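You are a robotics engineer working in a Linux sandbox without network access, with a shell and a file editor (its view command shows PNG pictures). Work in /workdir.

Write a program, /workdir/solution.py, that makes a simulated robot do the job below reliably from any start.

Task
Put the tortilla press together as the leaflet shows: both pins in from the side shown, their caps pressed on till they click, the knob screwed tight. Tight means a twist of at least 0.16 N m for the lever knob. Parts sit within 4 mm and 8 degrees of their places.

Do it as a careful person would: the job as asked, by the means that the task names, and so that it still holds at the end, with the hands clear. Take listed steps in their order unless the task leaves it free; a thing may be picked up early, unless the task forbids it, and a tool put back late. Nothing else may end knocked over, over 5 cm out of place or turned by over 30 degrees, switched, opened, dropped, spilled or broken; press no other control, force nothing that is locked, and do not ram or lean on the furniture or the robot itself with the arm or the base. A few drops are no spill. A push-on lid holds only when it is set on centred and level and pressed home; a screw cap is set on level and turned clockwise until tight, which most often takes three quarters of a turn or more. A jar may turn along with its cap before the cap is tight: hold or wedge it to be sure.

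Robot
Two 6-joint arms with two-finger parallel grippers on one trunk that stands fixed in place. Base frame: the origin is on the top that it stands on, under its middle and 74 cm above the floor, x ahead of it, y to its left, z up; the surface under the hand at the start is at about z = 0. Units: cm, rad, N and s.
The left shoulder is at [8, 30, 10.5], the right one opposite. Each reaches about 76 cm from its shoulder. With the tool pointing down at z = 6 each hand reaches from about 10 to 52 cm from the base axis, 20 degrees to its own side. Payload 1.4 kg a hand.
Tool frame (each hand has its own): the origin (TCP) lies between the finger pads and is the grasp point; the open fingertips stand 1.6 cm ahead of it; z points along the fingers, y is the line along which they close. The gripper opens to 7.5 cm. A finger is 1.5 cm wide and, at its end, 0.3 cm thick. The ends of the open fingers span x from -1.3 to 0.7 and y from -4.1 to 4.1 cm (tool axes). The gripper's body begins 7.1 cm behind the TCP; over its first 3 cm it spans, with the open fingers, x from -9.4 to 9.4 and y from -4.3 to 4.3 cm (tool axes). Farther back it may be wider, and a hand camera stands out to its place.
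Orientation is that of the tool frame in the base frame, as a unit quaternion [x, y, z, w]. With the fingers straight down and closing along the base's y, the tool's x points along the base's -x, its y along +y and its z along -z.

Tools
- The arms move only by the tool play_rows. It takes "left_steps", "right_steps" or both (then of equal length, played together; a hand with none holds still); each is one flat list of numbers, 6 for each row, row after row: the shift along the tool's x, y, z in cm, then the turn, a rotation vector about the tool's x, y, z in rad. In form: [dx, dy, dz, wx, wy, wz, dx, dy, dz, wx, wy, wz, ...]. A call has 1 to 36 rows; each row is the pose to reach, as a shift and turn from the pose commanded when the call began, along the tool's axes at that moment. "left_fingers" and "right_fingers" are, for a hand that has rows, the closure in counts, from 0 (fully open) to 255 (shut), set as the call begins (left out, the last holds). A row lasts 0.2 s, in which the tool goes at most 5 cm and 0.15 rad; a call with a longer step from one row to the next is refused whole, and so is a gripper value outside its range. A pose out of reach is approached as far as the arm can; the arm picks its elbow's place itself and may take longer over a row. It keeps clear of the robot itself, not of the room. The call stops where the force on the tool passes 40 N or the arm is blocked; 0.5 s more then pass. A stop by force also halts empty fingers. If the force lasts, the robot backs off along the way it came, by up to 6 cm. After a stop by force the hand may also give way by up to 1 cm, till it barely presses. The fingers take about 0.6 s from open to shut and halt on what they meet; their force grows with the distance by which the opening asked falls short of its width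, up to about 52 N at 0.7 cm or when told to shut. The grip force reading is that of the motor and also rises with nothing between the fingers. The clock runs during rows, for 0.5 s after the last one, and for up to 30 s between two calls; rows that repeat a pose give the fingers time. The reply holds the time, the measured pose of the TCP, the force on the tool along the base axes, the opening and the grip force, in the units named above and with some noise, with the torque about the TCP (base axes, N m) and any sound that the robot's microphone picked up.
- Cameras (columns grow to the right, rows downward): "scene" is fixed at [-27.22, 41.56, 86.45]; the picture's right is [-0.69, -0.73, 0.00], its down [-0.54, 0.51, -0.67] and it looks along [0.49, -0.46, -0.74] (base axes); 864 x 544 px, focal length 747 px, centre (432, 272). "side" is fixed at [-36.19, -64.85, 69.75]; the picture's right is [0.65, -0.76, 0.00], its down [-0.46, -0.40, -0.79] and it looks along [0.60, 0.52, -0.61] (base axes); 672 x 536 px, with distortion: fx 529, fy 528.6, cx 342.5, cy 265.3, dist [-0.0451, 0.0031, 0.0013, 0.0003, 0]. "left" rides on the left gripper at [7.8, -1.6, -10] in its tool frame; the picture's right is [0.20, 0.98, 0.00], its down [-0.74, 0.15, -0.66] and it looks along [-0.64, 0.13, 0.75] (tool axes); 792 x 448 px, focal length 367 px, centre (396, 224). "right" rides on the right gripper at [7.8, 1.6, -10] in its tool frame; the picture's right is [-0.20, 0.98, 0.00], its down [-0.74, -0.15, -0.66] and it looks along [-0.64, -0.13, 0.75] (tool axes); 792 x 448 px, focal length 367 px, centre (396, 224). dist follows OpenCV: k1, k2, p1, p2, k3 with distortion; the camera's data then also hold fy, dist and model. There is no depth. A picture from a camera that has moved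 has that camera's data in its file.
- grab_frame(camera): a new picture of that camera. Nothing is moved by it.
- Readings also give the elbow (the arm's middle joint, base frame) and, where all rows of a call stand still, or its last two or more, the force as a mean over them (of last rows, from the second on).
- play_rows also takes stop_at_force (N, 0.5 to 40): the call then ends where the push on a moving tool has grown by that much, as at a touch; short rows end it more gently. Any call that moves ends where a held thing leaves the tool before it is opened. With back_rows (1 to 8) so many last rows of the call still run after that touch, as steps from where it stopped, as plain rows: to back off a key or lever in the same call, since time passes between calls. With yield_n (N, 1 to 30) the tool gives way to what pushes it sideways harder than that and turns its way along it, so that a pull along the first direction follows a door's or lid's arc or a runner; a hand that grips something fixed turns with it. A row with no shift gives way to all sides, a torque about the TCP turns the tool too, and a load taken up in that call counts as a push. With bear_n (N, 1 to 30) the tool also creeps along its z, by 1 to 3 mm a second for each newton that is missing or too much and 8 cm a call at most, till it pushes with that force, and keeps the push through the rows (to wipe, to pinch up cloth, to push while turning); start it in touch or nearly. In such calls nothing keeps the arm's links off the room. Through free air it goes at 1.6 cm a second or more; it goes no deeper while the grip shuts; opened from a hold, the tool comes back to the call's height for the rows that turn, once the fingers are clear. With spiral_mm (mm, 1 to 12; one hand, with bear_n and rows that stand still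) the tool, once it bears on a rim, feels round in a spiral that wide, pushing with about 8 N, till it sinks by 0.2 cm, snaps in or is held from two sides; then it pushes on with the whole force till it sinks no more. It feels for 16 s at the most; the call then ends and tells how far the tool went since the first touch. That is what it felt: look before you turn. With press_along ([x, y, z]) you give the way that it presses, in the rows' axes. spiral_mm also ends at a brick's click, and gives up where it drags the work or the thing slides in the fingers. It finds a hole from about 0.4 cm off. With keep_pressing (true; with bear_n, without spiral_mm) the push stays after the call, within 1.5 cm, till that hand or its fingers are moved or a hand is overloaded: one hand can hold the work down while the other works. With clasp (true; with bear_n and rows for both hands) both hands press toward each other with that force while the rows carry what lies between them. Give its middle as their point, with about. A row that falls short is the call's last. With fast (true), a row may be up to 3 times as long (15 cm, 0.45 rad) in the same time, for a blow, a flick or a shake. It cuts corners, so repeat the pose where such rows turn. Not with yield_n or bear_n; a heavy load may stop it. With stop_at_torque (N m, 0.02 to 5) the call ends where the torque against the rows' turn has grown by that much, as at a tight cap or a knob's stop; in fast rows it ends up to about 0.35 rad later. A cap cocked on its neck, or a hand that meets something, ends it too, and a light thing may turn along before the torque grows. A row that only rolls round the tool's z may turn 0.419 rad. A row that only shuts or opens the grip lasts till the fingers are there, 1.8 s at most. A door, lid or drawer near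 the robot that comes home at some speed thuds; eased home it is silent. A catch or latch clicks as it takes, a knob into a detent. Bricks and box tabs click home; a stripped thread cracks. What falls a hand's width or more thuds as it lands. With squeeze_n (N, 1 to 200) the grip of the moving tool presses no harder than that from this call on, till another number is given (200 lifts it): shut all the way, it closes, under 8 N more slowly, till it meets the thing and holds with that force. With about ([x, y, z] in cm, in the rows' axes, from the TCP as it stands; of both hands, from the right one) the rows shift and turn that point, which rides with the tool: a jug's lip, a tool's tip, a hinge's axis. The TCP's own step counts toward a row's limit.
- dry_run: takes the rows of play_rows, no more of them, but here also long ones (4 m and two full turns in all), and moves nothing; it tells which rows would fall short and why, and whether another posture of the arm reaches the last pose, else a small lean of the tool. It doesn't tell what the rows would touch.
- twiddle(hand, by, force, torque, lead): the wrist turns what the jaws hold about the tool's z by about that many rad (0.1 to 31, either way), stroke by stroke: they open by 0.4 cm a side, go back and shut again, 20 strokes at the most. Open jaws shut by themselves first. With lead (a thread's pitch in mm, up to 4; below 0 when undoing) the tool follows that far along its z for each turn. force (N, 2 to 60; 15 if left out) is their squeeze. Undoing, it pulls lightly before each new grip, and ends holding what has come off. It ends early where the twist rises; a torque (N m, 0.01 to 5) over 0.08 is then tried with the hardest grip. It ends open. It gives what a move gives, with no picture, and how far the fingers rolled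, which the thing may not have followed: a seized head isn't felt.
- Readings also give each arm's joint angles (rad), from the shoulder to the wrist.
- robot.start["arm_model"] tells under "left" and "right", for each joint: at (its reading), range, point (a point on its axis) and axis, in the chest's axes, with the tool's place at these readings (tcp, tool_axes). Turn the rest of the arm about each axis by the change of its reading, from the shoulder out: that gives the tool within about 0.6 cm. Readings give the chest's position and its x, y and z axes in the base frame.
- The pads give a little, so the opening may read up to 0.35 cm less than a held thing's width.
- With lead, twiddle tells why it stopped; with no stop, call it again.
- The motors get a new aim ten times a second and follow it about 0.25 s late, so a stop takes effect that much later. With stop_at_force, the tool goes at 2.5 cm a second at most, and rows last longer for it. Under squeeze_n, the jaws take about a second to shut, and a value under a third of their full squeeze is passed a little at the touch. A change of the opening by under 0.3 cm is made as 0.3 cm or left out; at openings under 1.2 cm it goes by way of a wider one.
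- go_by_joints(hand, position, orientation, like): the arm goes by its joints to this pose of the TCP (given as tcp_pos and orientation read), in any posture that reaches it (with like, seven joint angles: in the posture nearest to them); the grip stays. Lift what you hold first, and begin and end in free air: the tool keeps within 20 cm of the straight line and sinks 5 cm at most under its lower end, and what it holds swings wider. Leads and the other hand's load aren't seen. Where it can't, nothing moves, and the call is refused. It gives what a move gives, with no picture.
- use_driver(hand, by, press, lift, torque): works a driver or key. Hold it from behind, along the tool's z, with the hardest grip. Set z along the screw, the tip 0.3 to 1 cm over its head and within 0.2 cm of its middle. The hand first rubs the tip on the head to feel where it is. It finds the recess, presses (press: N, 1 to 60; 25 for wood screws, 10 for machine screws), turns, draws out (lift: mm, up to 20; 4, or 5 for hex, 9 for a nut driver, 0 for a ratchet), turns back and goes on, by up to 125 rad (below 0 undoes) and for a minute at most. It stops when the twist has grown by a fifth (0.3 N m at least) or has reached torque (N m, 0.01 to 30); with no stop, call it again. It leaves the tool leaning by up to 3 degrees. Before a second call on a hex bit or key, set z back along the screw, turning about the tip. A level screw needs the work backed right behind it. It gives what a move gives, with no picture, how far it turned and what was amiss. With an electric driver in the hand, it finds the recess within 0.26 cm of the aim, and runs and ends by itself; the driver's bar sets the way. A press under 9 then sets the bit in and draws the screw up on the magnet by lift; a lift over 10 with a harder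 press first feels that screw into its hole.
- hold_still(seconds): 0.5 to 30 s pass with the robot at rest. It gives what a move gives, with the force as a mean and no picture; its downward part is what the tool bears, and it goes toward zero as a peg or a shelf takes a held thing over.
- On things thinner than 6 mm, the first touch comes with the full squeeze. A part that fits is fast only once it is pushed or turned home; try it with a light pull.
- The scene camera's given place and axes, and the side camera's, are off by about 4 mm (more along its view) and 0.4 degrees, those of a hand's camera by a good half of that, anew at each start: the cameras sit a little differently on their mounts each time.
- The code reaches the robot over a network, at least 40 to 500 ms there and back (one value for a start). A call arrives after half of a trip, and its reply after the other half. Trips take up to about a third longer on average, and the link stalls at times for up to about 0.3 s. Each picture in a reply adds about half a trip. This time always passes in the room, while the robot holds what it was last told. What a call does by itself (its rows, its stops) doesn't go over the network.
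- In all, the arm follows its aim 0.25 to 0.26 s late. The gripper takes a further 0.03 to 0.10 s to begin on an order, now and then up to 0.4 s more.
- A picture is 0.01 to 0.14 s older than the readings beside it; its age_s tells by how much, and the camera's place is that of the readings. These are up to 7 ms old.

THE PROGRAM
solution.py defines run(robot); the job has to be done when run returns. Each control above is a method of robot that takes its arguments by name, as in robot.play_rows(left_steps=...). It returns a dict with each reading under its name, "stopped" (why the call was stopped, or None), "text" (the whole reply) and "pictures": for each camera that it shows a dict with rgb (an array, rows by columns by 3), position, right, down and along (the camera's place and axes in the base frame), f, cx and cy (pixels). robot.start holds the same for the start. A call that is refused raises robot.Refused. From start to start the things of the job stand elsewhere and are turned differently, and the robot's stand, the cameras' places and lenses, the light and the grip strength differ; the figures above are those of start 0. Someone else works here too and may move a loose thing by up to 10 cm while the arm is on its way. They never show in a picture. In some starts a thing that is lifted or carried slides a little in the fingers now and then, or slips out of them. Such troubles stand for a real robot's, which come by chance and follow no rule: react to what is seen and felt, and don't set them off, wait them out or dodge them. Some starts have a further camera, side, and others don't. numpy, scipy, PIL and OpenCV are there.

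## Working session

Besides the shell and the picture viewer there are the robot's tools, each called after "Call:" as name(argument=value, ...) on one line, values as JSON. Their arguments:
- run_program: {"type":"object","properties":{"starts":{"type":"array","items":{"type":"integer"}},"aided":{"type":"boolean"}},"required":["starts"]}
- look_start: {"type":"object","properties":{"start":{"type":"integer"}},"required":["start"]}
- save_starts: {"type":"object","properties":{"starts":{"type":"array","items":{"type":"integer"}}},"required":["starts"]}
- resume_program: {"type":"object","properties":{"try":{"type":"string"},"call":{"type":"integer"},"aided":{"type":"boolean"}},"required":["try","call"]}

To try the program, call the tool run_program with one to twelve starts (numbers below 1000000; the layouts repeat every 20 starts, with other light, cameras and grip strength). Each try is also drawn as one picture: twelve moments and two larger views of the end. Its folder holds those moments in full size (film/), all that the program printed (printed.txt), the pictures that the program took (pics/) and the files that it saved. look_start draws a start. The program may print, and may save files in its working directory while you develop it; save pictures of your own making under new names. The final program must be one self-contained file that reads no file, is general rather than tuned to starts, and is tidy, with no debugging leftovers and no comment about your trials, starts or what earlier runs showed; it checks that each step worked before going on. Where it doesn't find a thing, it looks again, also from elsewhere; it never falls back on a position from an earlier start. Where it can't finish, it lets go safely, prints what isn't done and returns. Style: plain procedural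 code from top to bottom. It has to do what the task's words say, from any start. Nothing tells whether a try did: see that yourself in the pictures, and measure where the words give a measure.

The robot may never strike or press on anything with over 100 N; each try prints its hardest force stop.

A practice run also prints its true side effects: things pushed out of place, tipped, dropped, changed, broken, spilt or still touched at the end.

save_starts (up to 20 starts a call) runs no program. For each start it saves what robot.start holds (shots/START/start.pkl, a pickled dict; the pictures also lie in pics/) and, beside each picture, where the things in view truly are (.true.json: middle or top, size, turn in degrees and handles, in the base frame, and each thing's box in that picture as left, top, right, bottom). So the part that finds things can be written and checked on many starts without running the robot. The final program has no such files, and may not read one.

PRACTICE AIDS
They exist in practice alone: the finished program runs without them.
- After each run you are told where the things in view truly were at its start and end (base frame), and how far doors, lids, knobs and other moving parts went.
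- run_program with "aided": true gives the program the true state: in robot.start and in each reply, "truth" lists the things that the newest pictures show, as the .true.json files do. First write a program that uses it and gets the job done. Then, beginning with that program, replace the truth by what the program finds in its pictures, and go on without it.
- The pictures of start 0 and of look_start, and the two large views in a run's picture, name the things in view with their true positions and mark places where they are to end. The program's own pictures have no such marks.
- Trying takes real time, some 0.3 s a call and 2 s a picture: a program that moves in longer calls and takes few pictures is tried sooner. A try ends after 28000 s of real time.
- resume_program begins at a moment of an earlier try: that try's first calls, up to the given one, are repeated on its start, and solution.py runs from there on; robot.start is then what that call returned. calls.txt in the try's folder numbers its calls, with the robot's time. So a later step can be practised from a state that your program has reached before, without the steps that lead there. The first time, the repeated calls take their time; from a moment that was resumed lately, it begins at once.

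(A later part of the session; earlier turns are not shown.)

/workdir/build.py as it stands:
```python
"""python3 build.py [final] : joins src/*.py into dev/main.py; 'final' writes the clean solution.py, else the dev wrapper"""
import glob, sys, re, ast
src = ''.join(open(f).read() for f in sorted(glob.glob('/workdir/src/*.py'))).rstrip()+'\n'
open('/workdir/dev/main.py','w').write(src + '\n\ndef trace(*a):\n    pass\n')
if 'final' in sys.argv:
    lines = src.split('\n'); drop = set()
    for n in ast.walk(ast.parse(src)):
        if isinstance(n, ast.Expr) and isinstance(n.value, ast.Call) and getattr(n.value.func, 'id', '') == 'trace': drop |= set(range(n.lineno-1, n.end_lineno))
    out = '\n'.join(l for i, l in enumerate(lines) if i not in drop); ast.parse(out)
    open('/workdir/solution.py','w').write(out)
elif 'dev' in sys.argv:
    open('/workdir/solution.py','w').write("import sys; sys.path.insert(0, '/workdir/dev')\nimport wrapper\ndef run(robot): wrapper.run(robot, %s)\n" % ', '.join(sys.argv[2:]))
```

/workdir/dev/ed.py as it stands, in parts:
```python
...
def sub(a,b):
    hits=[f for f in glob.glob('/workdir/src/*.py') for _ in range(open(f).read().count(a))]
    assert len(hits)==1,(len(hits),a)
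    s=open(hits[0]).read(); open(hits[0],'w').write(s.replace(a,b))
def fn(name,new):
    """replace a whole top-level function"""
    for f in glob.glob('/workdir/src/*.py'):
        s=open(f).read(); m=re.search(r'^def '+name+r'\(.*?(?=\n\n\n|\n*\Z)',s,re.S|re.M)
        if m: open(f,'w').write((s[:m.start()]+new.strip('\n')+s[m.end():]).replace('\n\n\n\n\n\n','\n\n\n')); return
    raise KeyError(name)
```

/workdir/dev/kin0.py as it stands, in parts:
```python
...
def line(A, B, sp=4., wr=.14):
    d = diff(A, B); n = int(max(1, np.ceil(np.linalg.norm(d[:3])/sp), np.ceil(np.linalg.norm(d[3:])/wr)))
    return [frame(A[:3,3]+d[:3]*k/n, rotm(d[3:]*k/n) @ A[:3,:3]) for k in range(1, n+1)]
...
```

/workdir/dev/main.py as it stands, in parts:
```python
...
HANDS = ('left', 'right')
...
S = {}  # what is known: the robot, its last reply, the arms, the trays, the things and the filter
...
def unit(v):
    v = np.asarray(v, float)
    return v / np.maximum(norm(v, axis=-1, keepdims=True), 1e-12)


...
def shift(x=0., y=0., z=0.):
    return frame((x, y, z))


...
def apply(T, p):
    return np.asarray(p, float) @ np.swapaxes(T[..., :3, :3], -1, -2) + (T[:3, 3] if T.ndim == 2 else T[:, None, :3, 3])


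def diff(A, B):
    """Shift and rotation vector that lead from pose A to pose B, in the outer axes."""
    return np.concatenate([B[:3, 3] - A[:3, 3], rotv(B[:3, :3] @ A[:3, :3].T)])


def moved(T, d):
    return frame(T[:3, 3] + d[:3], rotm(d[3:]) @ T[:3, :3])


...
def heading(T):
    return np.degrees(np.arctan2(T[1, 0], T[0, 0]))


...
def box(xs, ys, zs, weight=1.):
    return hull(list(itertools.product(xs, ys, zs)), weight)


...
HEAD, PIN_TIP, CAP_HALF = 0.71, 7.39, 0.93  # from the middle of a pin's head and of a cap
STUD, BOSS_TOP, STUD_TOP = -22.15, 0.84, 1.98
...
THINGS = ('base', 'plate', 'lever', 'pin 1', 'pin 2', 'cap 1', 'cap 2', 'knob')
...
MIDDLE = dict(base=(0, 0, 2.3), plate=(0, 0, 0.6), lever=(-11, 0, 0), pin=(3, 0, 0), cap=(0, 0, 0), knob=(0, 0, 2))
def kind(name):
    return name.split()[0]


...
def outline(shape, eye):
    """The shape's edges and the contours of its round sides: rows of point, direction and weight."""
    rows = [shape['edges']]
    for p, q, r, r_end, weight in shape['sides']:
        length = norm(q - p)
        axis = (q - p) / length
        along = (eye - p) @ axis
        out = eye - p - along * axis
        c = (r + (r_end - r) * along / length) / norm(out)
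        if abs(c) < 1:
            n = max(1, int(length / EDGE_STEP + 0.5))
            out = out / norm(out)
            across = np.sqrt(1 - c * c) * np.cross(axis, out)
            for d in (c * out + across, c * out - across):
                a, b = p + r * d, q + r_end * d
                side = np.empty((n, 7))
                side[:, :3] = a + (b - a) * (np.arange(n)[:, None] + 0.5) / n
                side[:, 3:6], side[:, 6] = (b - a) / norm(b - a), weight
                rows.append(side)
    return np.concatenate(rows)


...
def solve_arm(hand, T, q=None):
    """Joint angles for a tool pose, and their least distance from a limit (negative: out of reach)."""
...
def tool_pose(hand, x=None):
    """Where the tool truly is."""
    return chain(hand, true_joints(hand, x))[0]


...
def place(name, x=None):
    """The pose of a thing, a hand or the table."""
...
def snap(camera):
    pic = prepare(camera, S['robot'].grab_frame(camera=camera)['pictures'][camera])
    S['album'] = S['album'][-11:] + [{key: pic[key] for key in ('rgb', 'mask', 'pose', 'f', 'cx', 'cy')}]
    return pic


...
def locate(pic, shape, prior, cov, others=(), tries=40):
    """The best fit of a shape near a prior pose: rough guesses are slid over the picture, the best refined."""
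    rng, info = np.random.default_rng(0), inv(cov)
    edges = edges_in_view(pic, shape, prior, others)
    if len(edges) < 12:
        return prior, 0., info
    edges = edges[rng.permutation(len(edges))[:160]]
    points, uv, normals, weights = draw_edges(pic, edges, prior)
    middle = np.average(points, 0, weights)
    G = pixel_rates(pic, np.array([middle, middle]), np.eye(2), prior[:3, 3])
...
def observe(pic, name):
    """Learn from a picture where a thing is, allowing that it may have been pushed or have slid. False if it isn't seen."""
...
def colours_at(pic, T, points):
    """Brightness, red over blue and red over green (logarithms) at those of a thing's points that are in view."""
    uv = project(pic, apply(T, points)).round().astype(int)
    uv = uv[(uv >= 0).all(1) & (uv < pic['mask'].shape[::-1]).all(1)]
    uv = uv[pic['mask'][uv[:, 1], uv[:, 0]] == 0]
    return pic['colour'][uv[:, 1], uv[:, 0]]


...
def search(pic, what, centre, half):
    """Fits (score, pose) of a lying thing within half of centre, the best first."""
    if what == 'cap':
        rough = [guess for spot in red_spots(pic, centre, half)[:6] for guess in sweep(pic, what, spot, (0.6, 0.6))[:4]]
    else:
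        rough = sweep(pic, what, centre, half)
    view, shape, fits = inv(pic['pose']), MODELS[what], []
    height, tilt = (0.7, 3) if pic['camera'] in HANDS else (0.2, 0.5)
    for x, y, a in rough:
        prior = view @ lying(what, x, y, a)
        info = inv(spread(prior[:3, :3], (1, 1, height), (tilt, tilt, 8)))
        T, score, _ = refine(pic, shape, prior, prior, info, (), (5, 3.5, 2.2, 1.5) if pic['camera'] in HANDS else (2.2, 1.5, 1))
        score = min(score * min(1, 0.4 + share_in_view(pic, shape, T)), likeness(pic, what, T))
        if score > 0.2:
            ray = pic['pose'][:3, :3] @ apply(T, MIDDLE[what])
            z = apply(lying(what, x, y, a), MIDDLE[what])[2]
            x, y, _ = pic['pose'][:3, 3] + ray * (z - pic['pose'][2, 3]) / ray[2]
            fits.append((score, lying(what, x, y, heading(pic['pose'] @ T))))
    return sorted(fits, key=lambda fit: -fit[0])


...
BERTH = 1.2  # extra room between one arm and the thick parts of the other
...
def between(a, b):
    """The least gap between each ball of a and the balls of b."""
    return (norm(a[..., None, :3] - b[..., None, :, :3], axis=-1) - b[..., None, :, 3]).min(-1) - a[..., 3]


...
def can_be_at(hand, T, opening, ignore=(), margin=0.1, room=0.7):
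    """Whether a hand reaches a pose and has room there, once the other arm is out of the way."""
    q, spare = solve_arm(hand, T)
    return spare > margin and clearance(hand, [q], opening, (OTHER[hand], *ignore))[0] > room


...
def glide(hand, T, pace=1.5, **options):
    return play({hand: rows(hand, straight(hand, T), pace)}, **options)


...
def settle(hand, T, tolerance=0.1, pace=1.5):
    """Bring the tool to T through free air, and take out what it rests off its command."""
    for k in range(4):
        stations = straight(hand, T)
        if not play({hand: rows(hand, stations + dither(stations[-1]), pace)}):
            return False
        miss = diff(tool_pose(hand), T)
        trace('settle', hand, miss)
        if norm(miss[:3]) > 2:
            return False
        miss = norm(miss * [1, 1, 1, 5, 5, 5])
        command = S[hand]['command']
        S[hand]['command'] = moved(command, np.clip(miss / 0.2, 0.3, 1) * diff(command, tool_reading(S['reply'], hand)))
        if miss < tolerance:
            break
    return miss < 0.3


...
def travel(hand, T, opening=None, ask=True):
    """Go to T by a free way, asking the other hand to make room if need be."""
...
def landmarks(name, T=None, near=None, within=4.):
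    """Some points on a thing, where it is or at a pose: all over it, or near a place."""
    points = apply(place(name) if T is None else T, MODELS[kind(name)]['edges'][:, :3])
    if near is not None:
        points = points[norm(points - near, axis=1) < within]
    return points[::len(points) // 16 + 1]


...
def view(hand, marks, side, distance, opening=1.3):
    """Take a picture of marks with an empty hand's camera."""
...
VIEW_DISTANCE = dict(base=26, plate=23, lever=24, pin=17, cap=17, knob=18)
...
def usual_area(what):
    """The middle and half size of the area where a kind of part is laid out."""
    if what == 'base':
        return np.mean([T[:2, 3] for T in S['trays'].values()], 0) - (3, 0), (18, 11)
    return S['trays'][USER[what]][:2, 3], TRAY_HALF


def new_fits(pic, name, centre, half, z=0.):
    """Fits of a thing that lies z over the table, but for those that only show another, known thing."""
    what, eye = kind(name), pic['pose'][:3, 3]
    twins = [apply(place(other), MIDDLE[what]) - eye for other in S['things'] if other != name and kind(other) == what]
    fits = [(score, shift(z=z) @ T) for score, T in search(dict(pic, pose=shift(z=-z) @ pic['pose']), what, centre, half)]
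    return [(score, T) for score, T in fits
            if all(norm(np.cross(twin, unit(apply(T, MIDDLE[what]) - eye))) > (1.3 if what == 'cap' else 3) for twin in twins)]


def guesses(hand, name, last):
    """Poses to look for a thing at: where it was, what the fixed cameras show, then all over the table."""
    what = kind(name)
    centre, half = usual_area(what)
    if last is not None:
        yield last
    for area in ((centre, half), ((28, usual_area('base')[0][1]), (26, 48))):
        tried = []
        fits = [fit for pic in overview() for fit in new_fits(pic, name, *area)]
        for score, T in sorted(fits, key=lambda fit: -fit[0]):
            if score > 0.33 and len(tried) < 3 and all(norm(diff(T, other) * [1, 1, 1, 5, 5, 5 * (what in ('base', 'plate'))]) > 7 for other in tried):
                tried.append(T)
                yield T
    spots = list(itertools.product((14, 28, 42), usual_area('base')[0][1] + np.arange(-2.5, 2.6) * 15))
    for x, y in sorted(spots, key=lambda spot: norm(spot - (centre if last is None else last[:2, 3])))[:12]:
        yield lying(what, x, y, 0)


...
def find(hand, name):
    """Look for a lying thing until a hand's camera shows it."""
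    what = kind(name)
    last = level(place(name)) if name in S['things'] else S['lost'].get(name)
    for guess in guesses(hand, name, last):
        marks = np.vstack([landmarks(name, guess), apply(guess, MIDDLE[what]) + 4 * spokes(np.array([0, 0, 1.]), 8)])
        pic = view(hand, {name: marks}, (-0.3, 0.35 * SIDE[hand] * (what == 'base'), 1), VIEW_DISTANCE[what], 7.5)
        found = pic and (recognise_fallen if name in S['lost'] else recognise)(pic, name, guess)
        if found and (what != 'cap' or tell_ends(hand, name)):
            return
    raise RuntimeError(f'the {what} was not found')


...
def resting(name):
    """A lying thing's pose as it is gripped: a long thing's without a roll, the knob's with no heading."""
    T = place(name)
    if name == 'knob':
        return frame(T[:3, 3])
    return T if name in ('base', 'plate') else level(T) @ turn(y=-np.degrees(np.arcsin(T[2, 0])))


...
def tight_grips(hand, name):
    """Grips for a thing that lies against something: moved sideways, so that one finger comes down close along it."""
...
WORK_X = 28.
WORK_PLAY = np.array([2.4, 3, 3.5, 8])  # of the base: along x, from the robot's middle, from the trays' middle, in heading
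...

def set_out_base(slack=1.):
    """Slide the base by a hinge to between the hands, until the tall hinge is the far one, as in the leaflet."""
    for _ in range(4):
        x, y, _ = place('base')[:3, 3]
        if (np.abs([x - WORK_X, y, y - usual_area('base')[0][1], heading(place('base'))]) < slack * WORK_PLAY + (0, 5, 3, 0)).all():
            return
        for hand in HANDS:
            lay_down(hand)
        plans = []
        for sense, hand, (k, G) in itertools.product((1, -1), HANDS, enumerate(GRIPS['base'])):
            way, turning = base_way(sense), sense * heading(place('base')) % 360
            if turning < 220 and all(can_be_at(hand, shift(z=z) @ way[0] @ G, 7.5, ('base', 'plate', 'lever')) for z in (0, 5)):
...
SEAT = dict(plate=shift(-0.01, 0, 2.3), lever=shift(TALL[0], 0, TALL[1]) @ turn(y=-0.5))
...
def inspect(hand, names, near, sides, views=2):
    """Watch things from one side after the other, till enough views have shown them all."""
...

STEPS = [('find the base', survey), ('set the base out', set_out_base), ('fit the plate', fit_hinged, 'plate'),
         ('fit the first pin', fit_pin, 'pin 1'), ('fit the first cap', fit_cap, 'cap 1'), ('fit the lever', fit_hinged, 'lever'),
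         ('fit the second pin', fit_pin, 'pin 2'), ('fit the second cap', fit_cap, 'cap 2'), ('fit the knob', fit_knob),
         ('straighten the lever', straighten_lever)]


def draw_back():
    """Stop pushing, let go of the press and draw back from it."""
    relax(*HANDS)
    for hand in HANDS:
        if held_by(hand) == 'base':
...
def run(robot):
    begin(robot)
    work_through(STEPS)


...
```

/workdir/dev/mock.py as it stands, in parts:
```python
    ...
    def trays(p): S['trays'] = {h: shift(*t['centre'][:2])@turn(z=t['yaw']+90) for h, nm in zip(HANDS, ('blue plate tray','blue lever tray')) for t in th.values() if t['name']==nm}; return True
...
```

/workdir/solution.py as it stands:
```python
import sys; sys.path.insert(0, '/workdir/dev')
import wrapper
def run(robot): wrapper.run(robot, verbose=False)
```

```bash
cd /workdir && for d in runs/020_* runs/019_*; do echo == $d; grep ' knob \[' $d/log.txt | grep -v REL | grep -v grasp | tail -2; grep 'obs.* knob' $d/log.txt | tail -1;  grep 'obs.* base' $d/log.txt | tail -1; grep twist $d/log.txt | tail -3; done 2>&1 | cut -c1-160
```

```text
== runs/020_start122
539 1404s knob [-0.00 -0.03 0.06] [-11.84 0.59 7.48]
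553 1440s knob [-0.00 -0.05 0.06] [-11.88 0.03 7.48]
553 1440s  obs p121 l knob 0.52/0.52   sur 1 d 0.05 0.1 r 25 err[-0.03 -0.11 0.06]
553 1440s  obs p121 l base 0.61/0.61   sur 1 d 0.12 0.2 r 21 err[-0.07 -0.04 0.04] yaw 0.6
524 1374s twist 126.50 0.32
525 1375s twist 124.50 0.36
526 1376s twist 122.50 0.43
== runs/020_start123
499 1179s knob [-0.01 -0.01 0.06] [-11.86 0.38 7.50]
513 1210s knob [-0.01 -0.03 0.06] [-11.88 -0.11 7.50]
513 1210s  obs p110 l knob 0.50/0.52   sur 1 d 0.04 0.2 r 23 err[0.03 0.01 0.08]
513 1210s  obs p110 l base 0.56/0.57   sur 1 d 0.10 0.2 r 18 err[0.07 -0.17 0.02] yaw -1.4
483 1152s twist 132.00 0.31
484 1153s twist 130.00 0.40
485 1153s twist 128.00 0.51
== runs/020_start127
485 1107s knob [-0.01 -0.02 0.04] [-11.85 0.38 7.50]
497 1134s knob [-0.01 -0.04 0.04] [-11.86 -0.09 7.50]
497 1134s  obs p114 l knob 0.55/0.57   sur 2 d 0.08 0.2 r 27 err[-0.49 -0.13 0.09]
497 1134s  obs p114 l base 0.57/0.57   sur 1 d 0.21 0.3 r 22 err[-0.57 -0.23 0.01] yaw 0.0
471 1085s twist 124.50 0.30
472 1086s twist 122.50 0.29
473 1087s twist 120.50 0.57
== runs/020_start128
528 1371s knob [0.01 -0.04 0.08] [-11.80 0.29 7.52]
540 1403s knob [-0.09 -0.10 0.05] [-11.95 -0.15 7.51]
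540 1403s  obs p112 l knob 0.46/0.52 LOOSE  sur 2 d 0.10 8.6 r 27 err[0.23 -0.19 0.13]
540 1403s  obs p112 l base 0.56/0.56   sur 1 d 0.10 0.2 r 21 err[0.21 -0.63 0.02] yaw -1.4
514 1344s twist 124.50 0.32
515 1345s twist 122.50 0.36
516 1346s twist 120.50 0.53
== runs/020_start135
521 1304s knob [-0.00 -0.03 0.03] [-11.84 0.56 7.49]
534 1338s knob [-0.00 -0.04 0.04] [-11.89 0.03 7.51]
534 1338s  obs p113 l knob 0.58/0.59   sur 1 d 0.04 0.3 r 23 err[0.37 0.04 0.08]
534 1338s  obs p113 l base 0.43/0.44   sur 4 d 0.14 0.3 r 19 err[0.33 -0.32 -0.00] yaw -1.6
505 1273s twist 132.00 0.29
506 1274s twist 130.00 0.32
507 1275s twist 128.00 0.50
== runs/020_start136
500 1129s knob [-0.02 -0.03 0.04] [-11.81 -0.02 7.51]
500 1129s  obs p111 l knob 0.58/0.58   sur 2 d 0.09 0.1 r 27 err[-0.60 -0.83 0.13]
500 1129s  obs p111 l base 0.58/0.58   sur 1 d 0.15 0.3 r 22 err[-0.74 -1.09 0.02] yaw -0.9
485 1105s twist 126.50 0.23
486 1106s twist 124.50 0.29
487 1107s twist 122.50 0.58
== runs/020_start138
559 1256s knob [-0.00 -0.01 0.03] [-11.88 0.55 7.46]
572 1284s knob [0.00 -0.03 0.04] [-11.79 -0.05 7.47]
572 1284s  obs p120 l knob 0.50/0.50   sur 0 d 0.03 0.1 r 26 err[0.18 0.11 0.07]
572 1284s  obs p120 l base 0.52/0.52   sur 2 d 0.20 0.3 r 22 err[0.15 0.41 0.05] yaw 1.2
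543 1230s twist 126.50 0.31
544 1230s twist 124.50 0.30
545 1231s twist 122.50 0.46
== runs/020_start19
525 1337s knob [-0.00 -0.04 0.05] [-11.84 0.31 7.50]
537 1370s knob [0.02 -0.03 0.05] [-11.85 0.15 7.49]
537 1370s  obs p125 l knob 0.52/0.52   sur 0 d 0.02 0.1 r 26 err[0.67 0.08 0.16]
537 1370s  obs p125 l base 0.57/0.57   sur 2 d 0.23 0.3 r 20 err[0.63 -0.13 0.02] yaw -0.6
510 1302s twist 126.50 0.33
511 1303s twist 124.50 0.32
512 1304s twist 122.50 0.47
== runs/019_start117
522 1356s knob [0.02 -0.00 0.05] [-11.86 0.27 7.49]
534 1387s knob [0.03 0.00 0.08] [-11.92 0.03 7.50]
534 1387s  obs p115 l knob 0.54/0.54   sur 0 d 0.01 0.3 r 25 err[-0.38 -0.10 0.08]
534 1387s  obs p115 l base 0.51/0.50   sur 1 d 0.16 0.3 r 19 err[-0.39 -0.22 0.03] yaw -0.3
508 1328s twist 134.00 0.32
509 1329s twist 132.00 0.29
510 1330s twist 130.00 0.55
== runs/019_start122
28 62s  obs p18 r knob 0.59/0.60/0.60 new  sur 2 d 0.22 1.0 r 19 err[-0.04 -0.22 0.02]
108 244s  obs p39 r base 0.63/0.64   sur 8 d 0.19 0.2 r 26 err[-0.10 0.22 0.01] yaw 0.6
== runs/019_start123
28 51s  obs p18 r knob 0.52/0.51/0.52 new  sur 4 d 1.74 1.2 r 19 err[-0.49 0.01 0.04]
548 1280s  obs p136 r base 0.52/0.52   sur 0 d 0.18 0.2 r 29 err[-0.02 -0.08 0.02] yaw -0.6
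== runs/019_start126
479 1269s knob [-0.00 -0.01 0.05] [-11.82 0.28 7.53]
493 1305s knob [-0.01 -0.07 0.05] [-11.85 -0.00 7.53]
493 1305s  obs p112 l knob 0.56/0.57   sur 6 d 0.13 0.3 r 28 err[-0.17 0.21 0.17]
493 1305s  obs p112 l base 0.57/0.57   sur 1 d 0.12 0.3 r 23 err[-0.28 0.23 0.02] yaw 0.6
464 1238s twist 134.00 0.30
465 1240s twist 132.00 0.33
466 1241s twist 130.00 0.48
== runs/019_start128
28 62s  obs p18 r knob 0.50/0.50/0.20/0.50 new  sur 2 d 0.85 5.2 r 19 err[-1.56 -0.74 0.02]
560 1459s  obs p132 r base 0.54/0.53   sur 2 d 0.29 0.6 r 27 err[0.15 -0.52 0.04] yaw -1.4
== runs/019_start130
517 1184s knob [0.01 -0.03 0.03] [-11.85 0.54 7.50]
531 1214s knob [0.01 -0.03 0.05] [-11.88 0.18 7.53]
531 1214s  obs p115 l knob 0.55/0.55   sur 0 d 0.01 0.1 r 24 err[0.04 -0.06 0.16]
531 1214s  obs p115 l base 0.58/0.58   sur 1 d 0.12 0.2 r 22 err[-0.03 -0.32 0.04] yaw -0.8
501 1157s twist 132.00 0.40
502 1158s twist 130.00 0.38
503 1159s twist 128.00 0.42
== runs/019_start132
498 1186s knob [-0.03 -0.03 0.03] [-11.88 0.32 7.49]
511 1216s knob [-0.03 -0.05 0.05] [-11.88 0.04 7.50]
511 1216s  obs p110 l knob 0.65/0.65   sur 1 d 0.02 0.2 r 25 err[0.06 -0.32 0.07]
511 1216s  obs p110 l base 0.62/0.62   sur 2 d 0.20 0.3 r 25 err[0.10 -1.01 0.01] yaw -2.8
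481 1155s twist 134.00 0.40
482 1156s twist 132.00 0.37
483 1157s twist 130.00 0.42
== runs/019_start17
496 1285s knob [0.01 -0.03 0.05] [-11.83 0.07 7.50]
496 1285s  obs p111 l knob 0.43/0.44   sur 2 d 0.08 0.2 r 24 err[-0.42 -0.15 0.10]
496 1285s  obs p111 l base 0.56/0.57   sur 2 d 0.17 0.3 r 20 err[-0.53 -0.33 0.04] yaw -0.9
480 1254s twist 124.50 0.36
481 1255s twist 122.50 0.38
482 1256s twist 120.50 0.60
== runs/019_start19
29 60s  obs p18 r knob 0.44/0.51/0.51 new  sur 1 d 0.14 6.0 r 19 err[-0.01 0.02 0.01]
47 99s  obs p22 l base 0.65/0.65   sur 5 d 0.18 1.0 r 27 err[0.88 1.12 0.01] yaw 0.1
== runs/019_start45
546 1201s knob [0.01 0.00 0.09] [-11.88 0.11 7.52]
546 1201s  obs p116 l knob 0.55/0.55   sur 0 d 0.02 0.2 r 23 err[0.76 -0.29 0.10]
546 1201s  obs p116 l base 0.55/0.55   sur 0 d 0.09 0.1 r 28 err[0.68 -0.23 -0.01] yaw 0.5
527 1161s twist 132.00 0.35
528 1162s twist 130.00 0.29
529 1162s twist 128.00 0.52
```

```bash
cd /workdir && python3 build.py final && cat > dev/lint.py <<'E'
import ast, sys, builtins, re
src = open('/workdir/solution.py').read(); tree = ast.parse(src)
loads = [n.id for n in ast.walk(tree) if isinstance(n, ast.Name) and isinstance(n.ctx, ast.Load)]
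top = set()
for n in tree.body:
    if isinstance(n, ast.FunctionDef): top.add(n.name)
    elif isinstance(n, ast.Assign): top |= {m.id for t in n.targets for m in ast.walk(t) if isinstance(m, ast.Name)}
    elif isinstance(n, (ast.Import, ast.ImportFrom)): top |= {a.asname or a.name for a in n.names}
print('unused top', [t for t in top if t not in loads])
for f in tree.body:
    if isinstance(f, ast.FunctionDef):
        st = {n.id for n in ast.walk(f) if isinstance(n, ast.Name) and isinstance(n.ctx, ast.Store)} | {n.arg for n in ast.walk(f) if isinstance(n, ast.arg)} | {n.name for n in ast.walk(f) if isinstance(n, ast.FunctionDef) and n is not f}
        ld = {n.id for n in ast.walk(f) if isinstance(n, ast.Name) and isinstance(n.ctx, ast.Load)}
        if st - ld - {'_'}: print('unused in', f.name, st - ld - {'_'})
        if ld - st - top - set(dir(builtins)): print('undefined in', f.name, ld - st - top - set(dir(builtins)))
        if st & top: print('shadows in', f.name, st & top)
L = src.split('\n'); print(len(L), 'lines; longest', max(map(len, L)), 'over 130:', sum(len(l) > 130 for l in L))
print([l for l in L if re.search(r'\btrace\b|open\(|pickle|truth', l)])
E
python3 dev/lint.py
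```

```text
unused top ['angle_between']
shadows in hull {'rows'}
shadows in finger_pieces {'gap'}
shadows in outline {'rows'}
shadows in mask_robot {'view'}
shadows in refine {'rows'}
shadows in locate {'guesses'}
shadows in search {'view'}
unused in settle {'k'}
unused in guesses {'hand'}
shadows in stroke_headings {'run'}
undefined in attempt {'trouble'}
2162 lines; longest 151 over 130: 10
['    loose = np.degrees(np.sqrt(np.trace(cov[3:, 3:]))) > 3']
```

```bash
cd /workdir && cat dev/ed.py && awk 'length > 125 {print FILENAME":"FNR": "length": "$0}' src/*.py
```

```text
import glob,re
def sub(a,b):
    hits=[f for f in glob.glob('/workdir/src/*.py') for _ in range(open(f).read().count(a))]
    assert len(hits)==1,(len(hits),a)
    s=open(hits[0]).read(); open(hits[0],'w').write(s.replace(a,b))
def fn(name,new):
    """replace a whole top-level function"""
    for f in glob.glob('/workdir/src/*.py'):
        s=open(f).read(); m=re.search(r'^def '+name+r'\(.*?(?=\n\n\n|\n*\Z)',s,re.S|re.M)
        if m: open(f,'w').write((s[:m.start()]+new.strip('\n')+s[m.end():]).replace('\n\n\n\n\n\n','\n\n\n')); return
    raise KeyError(name)
src/a_geometry.py:220: 135:                    plate=model(rod((-10.2, -1.57, 1.05), (-10.2, 1.57, 1.05), 1.), box((-10.2, -7), (-1.57, 1.57), (0.55, 1.22), 0.3)))
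src/b_state.py:200: 139:     finger = (0, 0.15, 1, 0.65), (-0.6, 0.3, -0.6, 1.3), (-1.4, 0.7, -3, 2), (-1, 1.2, -5.6, 2), (-4.4, 1.2, -5.8, 2), (-7.6, 1.2, -6.8, 2)
src/c_vision.py:128: 128:     gx, gy = [sum(cv2.remap(pic[g], x + k * ny, y - k * nx, cv2.INTER_CUBIC) for k in (-1.5, 0, 1.5)) / 3 for g in ('gx', 'gy')]
src/c_vision.py:400: 129:         T, score, _ = refine(pic, shape, prior, prior, info, (), (5, 3.5, 2.2, 1.5) if pic['camera'] in HANDS else (2.2, 1.5, 1))
src/d_motion.py:13: 128:     """How far points are from the table, the trays, the trunk, and the room kept free round the trays for what stands there."""
src/d_motion.py:64: 135:         fixed = np.min([fixed, between(balls, other) - BERTH * (balls[..., 3] > 3), between(balls, other[other[:, 3] > 3]) - BERTH], 0)
src/d_motion.py:84: 127:     S['clicked'] |= any(line.startswith('heard') and ('snap' in line or 'click' in line) for line in reply['text'].split('\n'))
src/d_motion.py:109: 126:         part = {hand: [poses[k * len(poses) // n] for k in range(first, min(n, first + 20))] for hand, poses in paths.items()}
src/e_handling.py:26: 127:             if all(norm(np.cross(twin, unit(apply(T, MIDDLE[what]) - eye))) > (1.3 if what == 'cap' else 3) for twin in twins)]
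src/e_handling.py:39: 151:             if score > 0.33 and len(tried) < 3 and all(norm(diff(T, other) * [1, 1, 1, 5, 5, 5 * (what in ('base', 'plate'))]) > 7 for other in tried):
src/e_handling.py:92: 133:     pics = list(filter(None, [pic] + [view(hand, {name: landmarks(name, guess)}, side, VIEW_DISTANCE[what], 7.5) for side in sides]))
src/e_handling.py:94: 132:             for _, T in new_fits(pic, name, apply(guess, MIDDLE[what]), (5, 5), z)[:3] for tumble in TUMBLES.get(what, [np.eye(4)])]
src/e_handling.py:110: 126:             middle, rim = [colours_at(pic, T, np.vstack([r * ring for r in radii]) + (np.sign(facing) * CAP_HALF, 0, 0))[:, 0]
src/e_handling.py:145: 128:     for hand, side in (('right', (0.6, -0.5, 1)), ('right', (-0.6, -1, 1)), ('left', (-0.3, 0.35, 1)), ('left', (0.6, 0.6, 1))):
src/e_handling.py:169: 126:     base=[gripping((x, 0, z - 0.2), yaw, 0, lean, 0.3) for lean in (10, 30, -10) for x, z in (LOW, TALL) for yaw in (0, 180)],
src/e_handling.py:175: 127:     knob=[gripping((0, 0, 2.45), yaw, 0, lean, 0.4) for lean in (10, 0, -10) for yaw in sorted(range(-150, 181, 30), key=abs)])
src/e_handling.py:200: 126:     return [G for G in grips if any(all(can_be_at(hand, T @ G, WIDTH[what], THINGS, margin) for T in goal) for goal in goals)]
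src/e_handling.py:244: 133:         if not glide(hand, goal, stop_at_force=12) or not height and not settle(hand, goal, 0.13 if what in ('pin', 'cap') else 0.3):
src/e_handling.py:300: 136:     possible = [G for G in GRIPS[kind(name)] if first_grip(hand, name, [G], resting(name)) is not None] or list(tight_grips(hand, name))
src/e_handling.py:315: 127:         if observe(snap(hand), name) and any(all(solve_arm(hand, holding(name, T))[1] > 0.03 for T in goal) for goal in goals):
src/f_steps.py:23: 132:         if (np.abs([x - WORK_X, y, y - usual_area('base')[0][1], heading(place('base'))]) < slack * WORK_PLAY + (0, 5, 3, 0)).all():
src/f_steps.py:30: 128:             if turning < 220 and all(can_be_at(hand, shift(z=z) @ way[0] @ G, 7.5, ('base', 'plate', 'lever')) for z in (0, 5)):
src/f_steps.py:31: 133:                 way = list(itertools.takewhile(lambda T: all(can_be_at(hand, shift(z=z) @ T @ G, 7.5, THINGS) for z in (0, 4)), way))
src/f_steps.py:41: 127:             beyond, margin = solve_arm(hand, moved(way[-1] @ G, diff(tool_pose(hand), way[-1] @ G) * (0.8, 0.8, 0, 0, 0, 0.8)))
src/f_steps.py:72: 126:         marks = {name: landmarks(name, None, apply(place('base'), near), 8 if kind(name) == 'pin' else 4.5) for name in names}
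src/f_steps.py:273: 127:     """Feel for the pin's tip with a cap's bore; a cap that hangs back or skids has missed it. Gives the offset that worked."""
src/f_steps.py:359: 130:     inspect('left', ['base', 'lever', 'knob'], apply(SEAT['lever'], (STUD, 0, 2)), [(-0.5, 1, 0.5), (1, 0.5, 0.5), (0.3, 1, 0.6)])
src/f_steps.py:372: 128:     """The knob's headings, clockwise, through which the right hand can turn it in one stroke, clear of the left arm's balls."""
src/f_steps.py:377: 127:     run = max((list(run) for good, run in itertools.groupby(np.arange(210, -70, -7.5), possible) if good), key=len, default=[])
src/f_steps.py:459: 127:     """Turn the knob stroke by stroke in a light grip; where it resists, twist it on slowly in a hard one until it is tight."""
src/z_run.py:4: 130:          ('fit the first pin', fit_pin, 'pin 1'), ('fit the first cap', fit_cap, 'cap 1'), ('fit the lever', fit_hinged, 'lever'),
```

```bash
cd /workdir && cp -r src tmp/src_v6 && cd dev && cat > e1.py <<'E'
from ed import *
import re
def ren(name, old, new):
    for f in glob.glob('/workdir/src/*.py'):
        s=open(f).read(); m=re.search(r'^def '+name+r'\(.*?(?=\n\n\n|\n*\Z)',s,re.S|re.M)
        if m: return fn(name, re.sub(r'(?<![\w\'])'+old+r'(?![\w(\'])', new, m.group(0)))
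fn('angle_between','')
ren('hull','rows','edges'); ren('finger_pieces','gap','opening'); ren('mask_robot','view','to_camera')
ren('refine','rows','each'); ren('search','view','to_camera')
sub("    rows = [shape['edges']]","    pieces = [shape['edges']]"); sub("rows.append(side)","pieces.append(side)"); sub("    return np.concatenate(rows)\n","    return np.concatenate(pieces)\n")
ren('locate','guesses','rough'); sub("rough rough are slid","rough guesses are slid")
sub("""    for k in range(4):
        stations = straight""","""    for _ in range(4):
        stations = straight""")
sub("def guesses(hand, name, last)","def guesses(name, last)"); sub("in guesses(hand, name, last)","in guesses(name, last)")
sub("""    run = max((list(run) for good, run in itertools.groupby(np.arange(210, -70, -7.5), possible) if good), key=len, default=[])
    if len(run) < 8:
        raise RuntimeError('there is no room to turn the knob')
    return run[max(1, (len(run) - 20) // 2):-1][:20]""","""    arcs = [list(arc) for good, arc in itertools.groupby(np.arange(210, -70, -7.5), possible) if good]
    arc = max(arcs, key=len, default=[])
    if len(arc) < 8:
        raise RuntimeError('there is no room to turn the knob')
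    return arc[max(1, (len(arc) - 20) // 2):-1][:20]""")
sub("1.05), 1.), box((-10.2, -7)","1.05), 1.),\n                               box((-10.2, -7)")
sub("    finger = (0, 0.15, 1, 0.65), (-0.6, 0.3, -0.6, 1.3), (-1.4, 0.7, -3, 2), (-1, 1.2, -5.6, 2), (-4.4, 1.2, -5.8, 2), (-7.6, 1.2, -6.8, 2)",
    "    finger = [(0, 0.15, 1, 0.65), (-0.6, 0.3, -0.6, 1.3), (-1.4, 0.7, -3, 2),\n              (-1, 1.2, -5.6, 2), (-4.4, 1.2, -5.8, 2), (-7.6, 1.2, -6.8, 2)]")
sub("for k in (-1.5, 0, 1.5)) / 3 for g in ('gx', 'gy')]","for k in (-1.5, 0, 1.5)) / 3\n              for g in ('gx', 'gy')]")
sub("""    height, tilt = (0.7, 3) if pic['camera'] in HANDS else (0.2, 0.5)""","""    height, tilt, widths = (0.7, 3, (5, 3.5, 2.2, 1.5)) if pic['camera'] in HANDS else (0.2, 0.5, (2.2, 1.5, 1))""")
sub("(), (5, 3.5, 2.2, 1.5) if pic['camera'] in HANDS else (2.2, 1.5, 1))","(), widths)")
sub("How far points are from the table, the trays, the trunk, and the room kept free round the trays for what stands there.","How far points are from the table, the trays, the trunk, and the room left to whatever stands round the trays.")
sub("""        fixed = np.min([fixed, between(balls, other) - BERTH * (balls[..., 3] > 3), between(balls, other[other[:, 3] > 3]) - BERTH], 0)""",
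"""        fixed = np.min([fixed, between(balls, other) - BERTH * (balls[..., 3] > 3),
                        between(balls, other[other[:, 3] > 3]) - BERTH], 0)""")
sub("""    S['clicked'] |= any(line.startswith('heard') and ('snap' in line or 'click' in line) for line in reply['text'].split('\\n'))""",
"""    sounds = ' '.join(line for line in reply['text'].split('\\n') if line.startswith('heard'))
    S['clicked'] |= 'snap' in sounds or 'click' in sounds""")
sub("for k in range(first, min(n, first + 20))] for hand, poses in paths.items()}","for k in range(first, min(n, first + 20))]\n                for hand, poses in paths.items()}")
sub("""    return [(score, T) for score, T in fits
            if all(norm(np.cross(twin, unit(apply(T, MIDDLE[what]) - eye))) > (1.3 if what == 'cap' else 3) for twin in twins)]""",
"""    apart = 1.3 if what == 'cap' else 3
    return [(score, T) for score, T in fits
            if all(norm(np.cross(twin, unit(apply(T, MIDDLE[what]) - eye))) > apart for twin in twins)]""")
sub("""            if score > 0.33 and len(tried) < 3 and all(norm(diff(T, other) * [1, 1, 1, 5, 5, 5 * (what in ('base', 'plate'))]) > 7 for other in tried):""",
"""            if score > 0.33 and len(tried) < 3 and all(norm(diff(T, other) * weights) > 7 for other in tried):""")
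sub("""    centre, half = usual_area(what)
    if last""","""    centre, half = usual_area(what)
    weights = 1, 1, 1, 5, 5, 5 * (what in ('base', 'plate'))
    if last""")
sub("""    pics = list(filter(None, [pic] + [view(hand, {name: landmarks(name, guess)}, side, VIEW_DISTANCE[what], 7.5) for side in sides]))""",
"""    further = [view(hand, {name: landmarks(name, guess)}, side, VIEW_DISTANCE[what], 7.5) for side in sides]
    pics = [pic, *filter(None, further)]""")
sub("(5, 5), z)[:3] for tumble","(5, 5), z)[:3]\n            for tumble")
sub("""            middle, rim = [colours_at(pic, T, np.vstack([r * ring for r in radii]) + (np.sign(facing) * CAP_HALF, 0, 0))[:, 0]
""","""            face = (np.sign(facing) * CAP_HALF, 0, 0)
            middle, rim = [colours_at(pic, T, np.vstack([r * ring for r in radii]) + face)[:, 0]
""")
sub("('right', (-0.6, -1, 1)), ('left', (-0.3, 0.35, 1))","('right', (-0.6, -1, 1)),\n                       ('left', (-0.3, 0.35, 1))")
sub("0, lean, 0.3) for lean in (10, 30, -10) for x, z","0, lean, 0.3)\n          for lean in (10, 30, -10) for x, z")
sub("lean, 0.4) for lean in (10, 0, -10)","lean, 0.4)\n          for lean in (10, 0, -10)")
sub("    return [G for G in grips if any(all(can_be_at","    return [G for G in grips\n            if any(all(can_be_at")
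sub("""        if not glide(hand, goal, stop_at_force=12) or not height and not settle(hand, goal, 0.13 if what in ('pin', 'cap') else 0.3):""",
"""        if not glide(hand, goal, stop_at_force=12) or not height and not settle(hand, goal, tolerance):""")
sub("""    what = kind(name)
    travel(hand, shift(z=5) @ resting""","""    what = kind(name)
    tolerance = 0.13 if what in ('pin', 'cap') else 0.3
    travel(hand, shift(z=5) @ resting""")
sub("""resting(name)) is not None] or list(tight_grips(hand, name))""","""resting(name)) is not None]
    possible = possible or list(tight_grips(hand, name))""")
sub("""        if observe(snap(hand), name) and any(all(solve_arm""","""        seen = observe(snap(hand), name)
        if seen and any(all(solve_arm""")
sub("""        if (np.abs([x - WORK_X, y, y - usual_area('base')[0][1], heading(place('base'))]) < slack * WORK_PLAY + (0, 5, 3, 0)).all():""",
"""        misses = np.abs([x - WORK_X, y, y - usual_area('base')[0][1], heading(place('base'))])
        if (misses < slack * WORK_PLAY + (0, 5, 3, 0)).all():""")
sub("""            if turning < 220 and all(can_be_at(hand, shift(z=z) @ way[0] @ G, 7.5, ('base', 'plate', 'lever')) for z in (0, 5)):
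                way = list(itertools.takewhile(lambda T: all(can_be_at(hand, shift(z=z) @ T @ G, 7.5, THINGS) for z in (0, 4)), way))
""","""            if turning < 220 and can_rise_from(hand, way[0] @ G, 5, ('base', 'plate', 'lever')):
                way = list(itertools.takewhile(lambda T: can_rise_from(hand, T @ G, 4, THINGS), way))
""")
sub("""def set_out_base(""","""def can_rise_from(hand, T, height, ignore):
    return all(can_be_at(hand, shift(z=z) @ T, 7.5, ignore) for z in (0, height))


def set_out_base(""")
sub("""            beyond, margin = solve_arm(hand, moved(way[-1] @ G, diff(tool_pose(hand), way[-1] @ G) * (0.8, 0.8, 0, 0, 0, 0.8)))""",
"""            lag = diff(tool_pose(hand), way[-1] @ G) * (1, 1, 0, 0, 0, 1)
            beyond, margin = solve_arm(hand, moved(way[-1] @ G, 0.8 * lag))""")
sub("""        marks = {name: landmarks(name, None, apply(place('base'), near), 8 if kind(name) == 'pin' else 4.5) for name in names}""",
"""        spot = apply(place('base'), near)
        marks = {name: landmarks(name, None, spot, 8 if kind(name) == 'pin' else 4.5) for name in names}""")
sub("Feel for the pin's tip with a cap's bore; a cap that hangs back or skids has missed it. Gives the offset that worked.","Feel for the pin's tip with a cap's bore (one that hangs back or skids has missed). Gives the offset that fits.")
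sub("""    inspect('left', ['base', 'lever', 'knob'], apply(SEAT['lever'], (STUD, 0, 2)), [(-0.5, 1, 0.5), (1, 0.5, 0.5), (0.3, 1, 0.6)])""",
"""    sides = (-0.5, 1, 0.5), (1, 0.5, 0.5), (0.3, 1, 0.6)
    inspect('left', ['base', 'lever', 'knob'], apply(SEAT['lever'], (STUD, 0, 2)), sides)""")
sub("The knob's headings, clockwise, through which the right hand can turn it in one stroke, clear of the left arm's balls.","The headings, clockwise, through which the right hand can turn the knob in one stroke, clear of the left arm.")
sub("Turn the knob stroke by stroke in a light grip; where it resists, twist it on slowly in a hard one until it is tight.","Turn the knob stroke by stroke in a light grip; where it resists, twist it slowly in a hard one till it is tight.")
sub("""STEPS = [('find the base', survey), ('set the base out', set_out_base), ('fit the plate', fit_hinged, 'plate'),
         ('fit the first pin', fit_pin, 'pin 1'), ('fit the first cap', fit_cap, 'cap 1'), ('fit the lever', fit_hinged, 'lever'),
         ('fit the second pin', fit_pin, 'pin 2'), ('fit the second cap', fit_cap, 'cap 2'), ('fit the knob', fit_knob),
""","""STEPS = [('find the base', survey),
         ('set the base out', set_out_base),
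         ('fit the plate', fit_hinged, 'plate'),
         ('fit the first pin', fit_pin, 'pin 1'),
         ('fit the first cap', fit_cap, 'cap 1'),
         ('fit the lever', fit_hinged, 'lever'),
         ('fit the second pin', fit_pin, 'pin 2'),
         ('fit the second cap', fit_cap, 'cap 2'),
         ('fit the knob', fit_knob),
""")
E
python3 e1.py && cd .. && python3 build.py final && python3 dev/lint.py && diff -r tmp/src_v6 src | grep '^[<>]' | head -90 | cut -c1-140; cat dev/mk.sh
```

```text
unused top ['run']
undefined in attempt {'trouble'}
2191 lines; longest 127 over 130: 0
['    loose = np.degrees(np.sqrt(np.trace(cov[3:, 3:]))) > 3']
< def angle_between(a, b):
<     return np.degrees(np.arccos(np.clip(unit(a) @ unit(b), -1, 1)))
< 
< 
<     sharp, rows = {}, []
>     sharp, edges = {}, []
<         rows += [[*(corners[i] + d * (k + 0.5) / n), *d / norm(d), *n1, *n2, weight] for k in range(n)]
<     return dict(planes=np.unique(shell.equations.round(6), axis=0), edges=np.array(rows), sides=[])
>         edges += [[*(corners[i] + d * (k + 0.5) / n), *d / norm(d), *n1, *n2, weight] for k in range(n)]
>     return dict(planes=np.unique(shell.equations.round(6), axis=0), edges=np.array(edges), sides=[])
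< def finger_pieces(gap):
> def finger_pieces(opening):
<     return [[(x, s * (gap / 2 + 0.04 + y), z) for z, x0, x1, y0, y1 in layers[k:k + 2] for x in (x0, x1) for y in (y0, y1)]
>     return [[(x, s * (opening / 2 + 0.04 + y), z) for z, x0, x1, y0, y1 in layers[k:k + 2] for x in (x0, x1) for y in (y0, y1)]
<                    plate=model(rod((-10.2, -1.57, 1.05), (-10.2, 1.57, 1.05), 1.), box((-10.2, -7), (-1.57, 1.57), (0.55, 1.22), 0.3)))
>                    plate=model(rod((-10.2, -1.57, 1.05), (-10.2, 1.57, 1.05), 1.),
>                                box((-10.2, -7), (-1.57, 1.57), (0.55, 1.22), 0.3)))
<     rows = [shape['edges']]
>     pieces = [shape['edges']]
<                 rows.append(side)
<     return np.concatenate(rows)
>                 pieces.append(side)
>     return np.concatenate(pieces)
<     finger = (0, 0.15, 1, 0.65), (-0.6, 0.3, -0.6, 1.3), (-1.4, 0.7, -3, 2), (-1, 1.2, -5.6, 2), (-4.4, 1.2, -5.8, 2), (-7.6, 1.2, -6.8, 2
>     finger = [(0, 0.15, 1, 0.65), (-0.6, 0.3, -0.6, 1.3), (-1.4, 0.7, -3, 2),
>               (-1, 1.2, -5.6, 2), (-4.4, 1.2, -5.8, 2), (-7.6, 1.2, -6.8, 2)]
<     mask, view = np.zeros(pic['rgb'].shape[:2], np.uint8), inv(pic['pose'])
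>     mask, to_camera = np.zeros(pic['rgb'].shape[:2], np.uint8), inv(pic['pose'])
<             corners = apply(view @ tool_pose(hand), piece)
>             corners = apply(to_camera @ tool_pose(hand), piece)
<                 c = apply(view, centre)
>                 c = apply(to_camera, centre)
<     gx, gy = [sum(cv2.remap(pic[g], x + k * ny, y - k * nx, cv2.INTER_CUBIC) for k in (-1.5, 0, 1.5)) / 3 for g in ('gx', 'gy')]
>     gx, gy = [sum(cv2.remap(pic[g], x + k * ny, y - k * nx, cv2.INTER_CUBIC) for k in (-1.5, 0, 1.5)) / 3
>               for g in ('gx', 'gy')]
<         rows = np.arange(len(uv))
>         each = np.arange(len(uv))
<             A, w = pixel_rates(pic, points, normals, T[:3, 3]), weights * votes[rows, best] / width ** 2
>             A, w = pixel_rates(pic, points, normals, T[:3, 3]), weights * votes[each, best] / width ** 2
<             T = moved(T, np.linalg.solve(H, A.T @ (w * misses[rows, best]) + info @ diff(T, prior)))
<             score = (weights * votes[rows, best]).sum() / (weights.sum() + 3)
>             T = moved(T, np.linalg.solve(H, A.T @ (w * misses[each, best]) + info @ diff(T, prior)))
>             score = (weights * votes[each, best]).sum() / (weights.sum() + 3)
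<     guesses = [(np.inf, prior)]
>     rough = [(np.inf, prior)]
<             guesses.append((scores[best], moved(prior, d)))
<         guesses.sort(key=lambda guess: -guess[0])
>             rough.append((scores[best], moved(prior, d)))
>         rough.sort(key=lambda guess: -guess[0])
<     best = max((refine(pic, shape, T, prior, info, others, (3.5, 2.2, 1.5)) for _, T in guesses[:6]), key=merit)
>     best = max((refine(pic, shape, T, prior, info, others, (3.5, 2.2, 1.5)) for _, T in rough[:6]), key=merit)
<     view, shape, fits = inv(pic['pose']), MODELS[what], []
<     height, tilt = (0.7, 3) if pic['camera'] in HANDS else (0.2, 0.5)
>     to_camera, shape, fits = inv(pic['pose']), MODELS[what], []
>     height, tilt, widths = (0.7, 3, (5, 3.5, 2.2, 1.5)) if pic['camera'] in HANDS else (0.2, 0.5, (2.2, 1.5, 1))
<         prior = view @ lying(what, x, y, a)
>         prior = to_camera @ lying(what, x, y, a)
<         T, score, _ = refine(pic, shape, prior, prior, info, (), (5, 3.5, 2.2, 1.5) if pic['camera'] in HANDS else (2.2, 1.5, 1))
>         T, score, _ = refine(pic, shape, prior, prior, info, (), widths)
<     """How far points are from the table, the trays, the trunk, and the room kept free round the trays for what stands there."""
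>     """How far points are from the table, the trays, the trunk, and the room left to whatever stands round the trays."""
<         fixed = np.min([fixed, between(balls, other) - BERTH * (balls[..., 3] > 3), between(balls, other[other[:, 3] > 3]) - BERTH], 0)
>         fixed = np.min([fixed, between(balls, other) - BERTH * (balls[..., 3] > 3),
>                         between(balls, other[other[:, 3] > 3]) - BERTH], 0)
<     S['clicked'] |= any(line.startswith('heard') and ('snap' in line or 'click' in line) for line in reply['text'].split('\n'))
>     sounds = ' '.join(line for line in reply['text'].split('\n') if line.startswith('heard'))
>     S['clicked'] |= 'snap' in sounds or 'click' in sounds
<         part = {hand: [poses[k * len(poses) // n] for k in range(first, min(n, first + 20))] for hand, poses in paths.items()}
>         part = {hand: [poses[k * len(poses) // n] for k in range(first, min(n, first + 20))]
>                 for hand, poses in paths.items()}
<     for k in range(4):
>     for _ in range(4):
>     apart = 1.3 if what == 'cap' else 3
<             if all(norm(np.cross(twin, unit(apply(T, MIDDLE[what]) - eye))) > (1.3 if what == 'cap' else 3) for twin in twins)]
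>             if all(norm(np.cross(twin, unit(apply(T, MIDDLE[what]) - eye))) > apart for twin in twins)]
< def guesses(hand, name, last):
> def guesses(name, last):
>     weights = 1, 1, 1, 5, 5, 5 * (what in ('base', 'plate'))
<             if score > 0.33 and len(tried) < 3 and all(norm(diff(T, other) * [1, 1, 1, 5, 5, 5 * (what in ('base', 'plate'))]) > 7 for oth
>             if score > 0.33 and len(tried) < 3 and all(norm(diff(T, other) * weights) > 7 for other in tried):
<     pics = list(filter(None, [pic] + [view(hand, {name: landmarks(name, guess)}, side, VIEW_DISTANCE[what], 7.5) for side in sides]))
>     further = [view(hand, {name: landmarks(name, guess)}, side, VIEW_DISTANCE[what], 7.5) for side in sides]
>     pics = [pic, *filter(None, further)]
<             for _, T in new_fits(pic, name, apply(guess, MIDDLE[what]), (5, 5), z)[:3] for tumble in TUMBLES.get(what, [np.eye(4)])]
>             for _, T in new_fits(pic, name, apply(guess, MIDDLE[what]), (5, 5), z)[:3]
>             for tumble in TUMBLES.get(what, [np.eye(4)])]
<             middle, rim = [colours_at(pic, T, np.vstack([r * ring for r in radii]) + (np.sign(facing) * CAP_HALF, 0, 0))[:, 0]
>             face = (np.sign(facing) * CAP_HALF, 0, 0)
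>             middle, rim = [colours_at(pic, T, np.vstack([r * ring for r in radii]) + face)[:, 0]
<     for guess in guesses(hand, name, last):
#!/bin/bash
# mk.sh FIRST LAST : mock runs on two cores, short report
cd /workdir/dev; export OMP_NUM_THREADS=1; rm -f ../tmp/mk_*.txt
seq $1 $2 | xargs -P2 -I{} sh -c 'python3 mock.py {} > ../tmp/mk_{}.txt 2>&1'
for k in $(seq $1 $2); do if grep -q 'Trouble\|Error' ../tmp/mk_$k.txt; then awk '!s[$0]++' ../tmp/mk_$k.txt | sed 's/{.*} cpu//' | cut -c1-150; else echo -n "$k ok; "; fi; done
```

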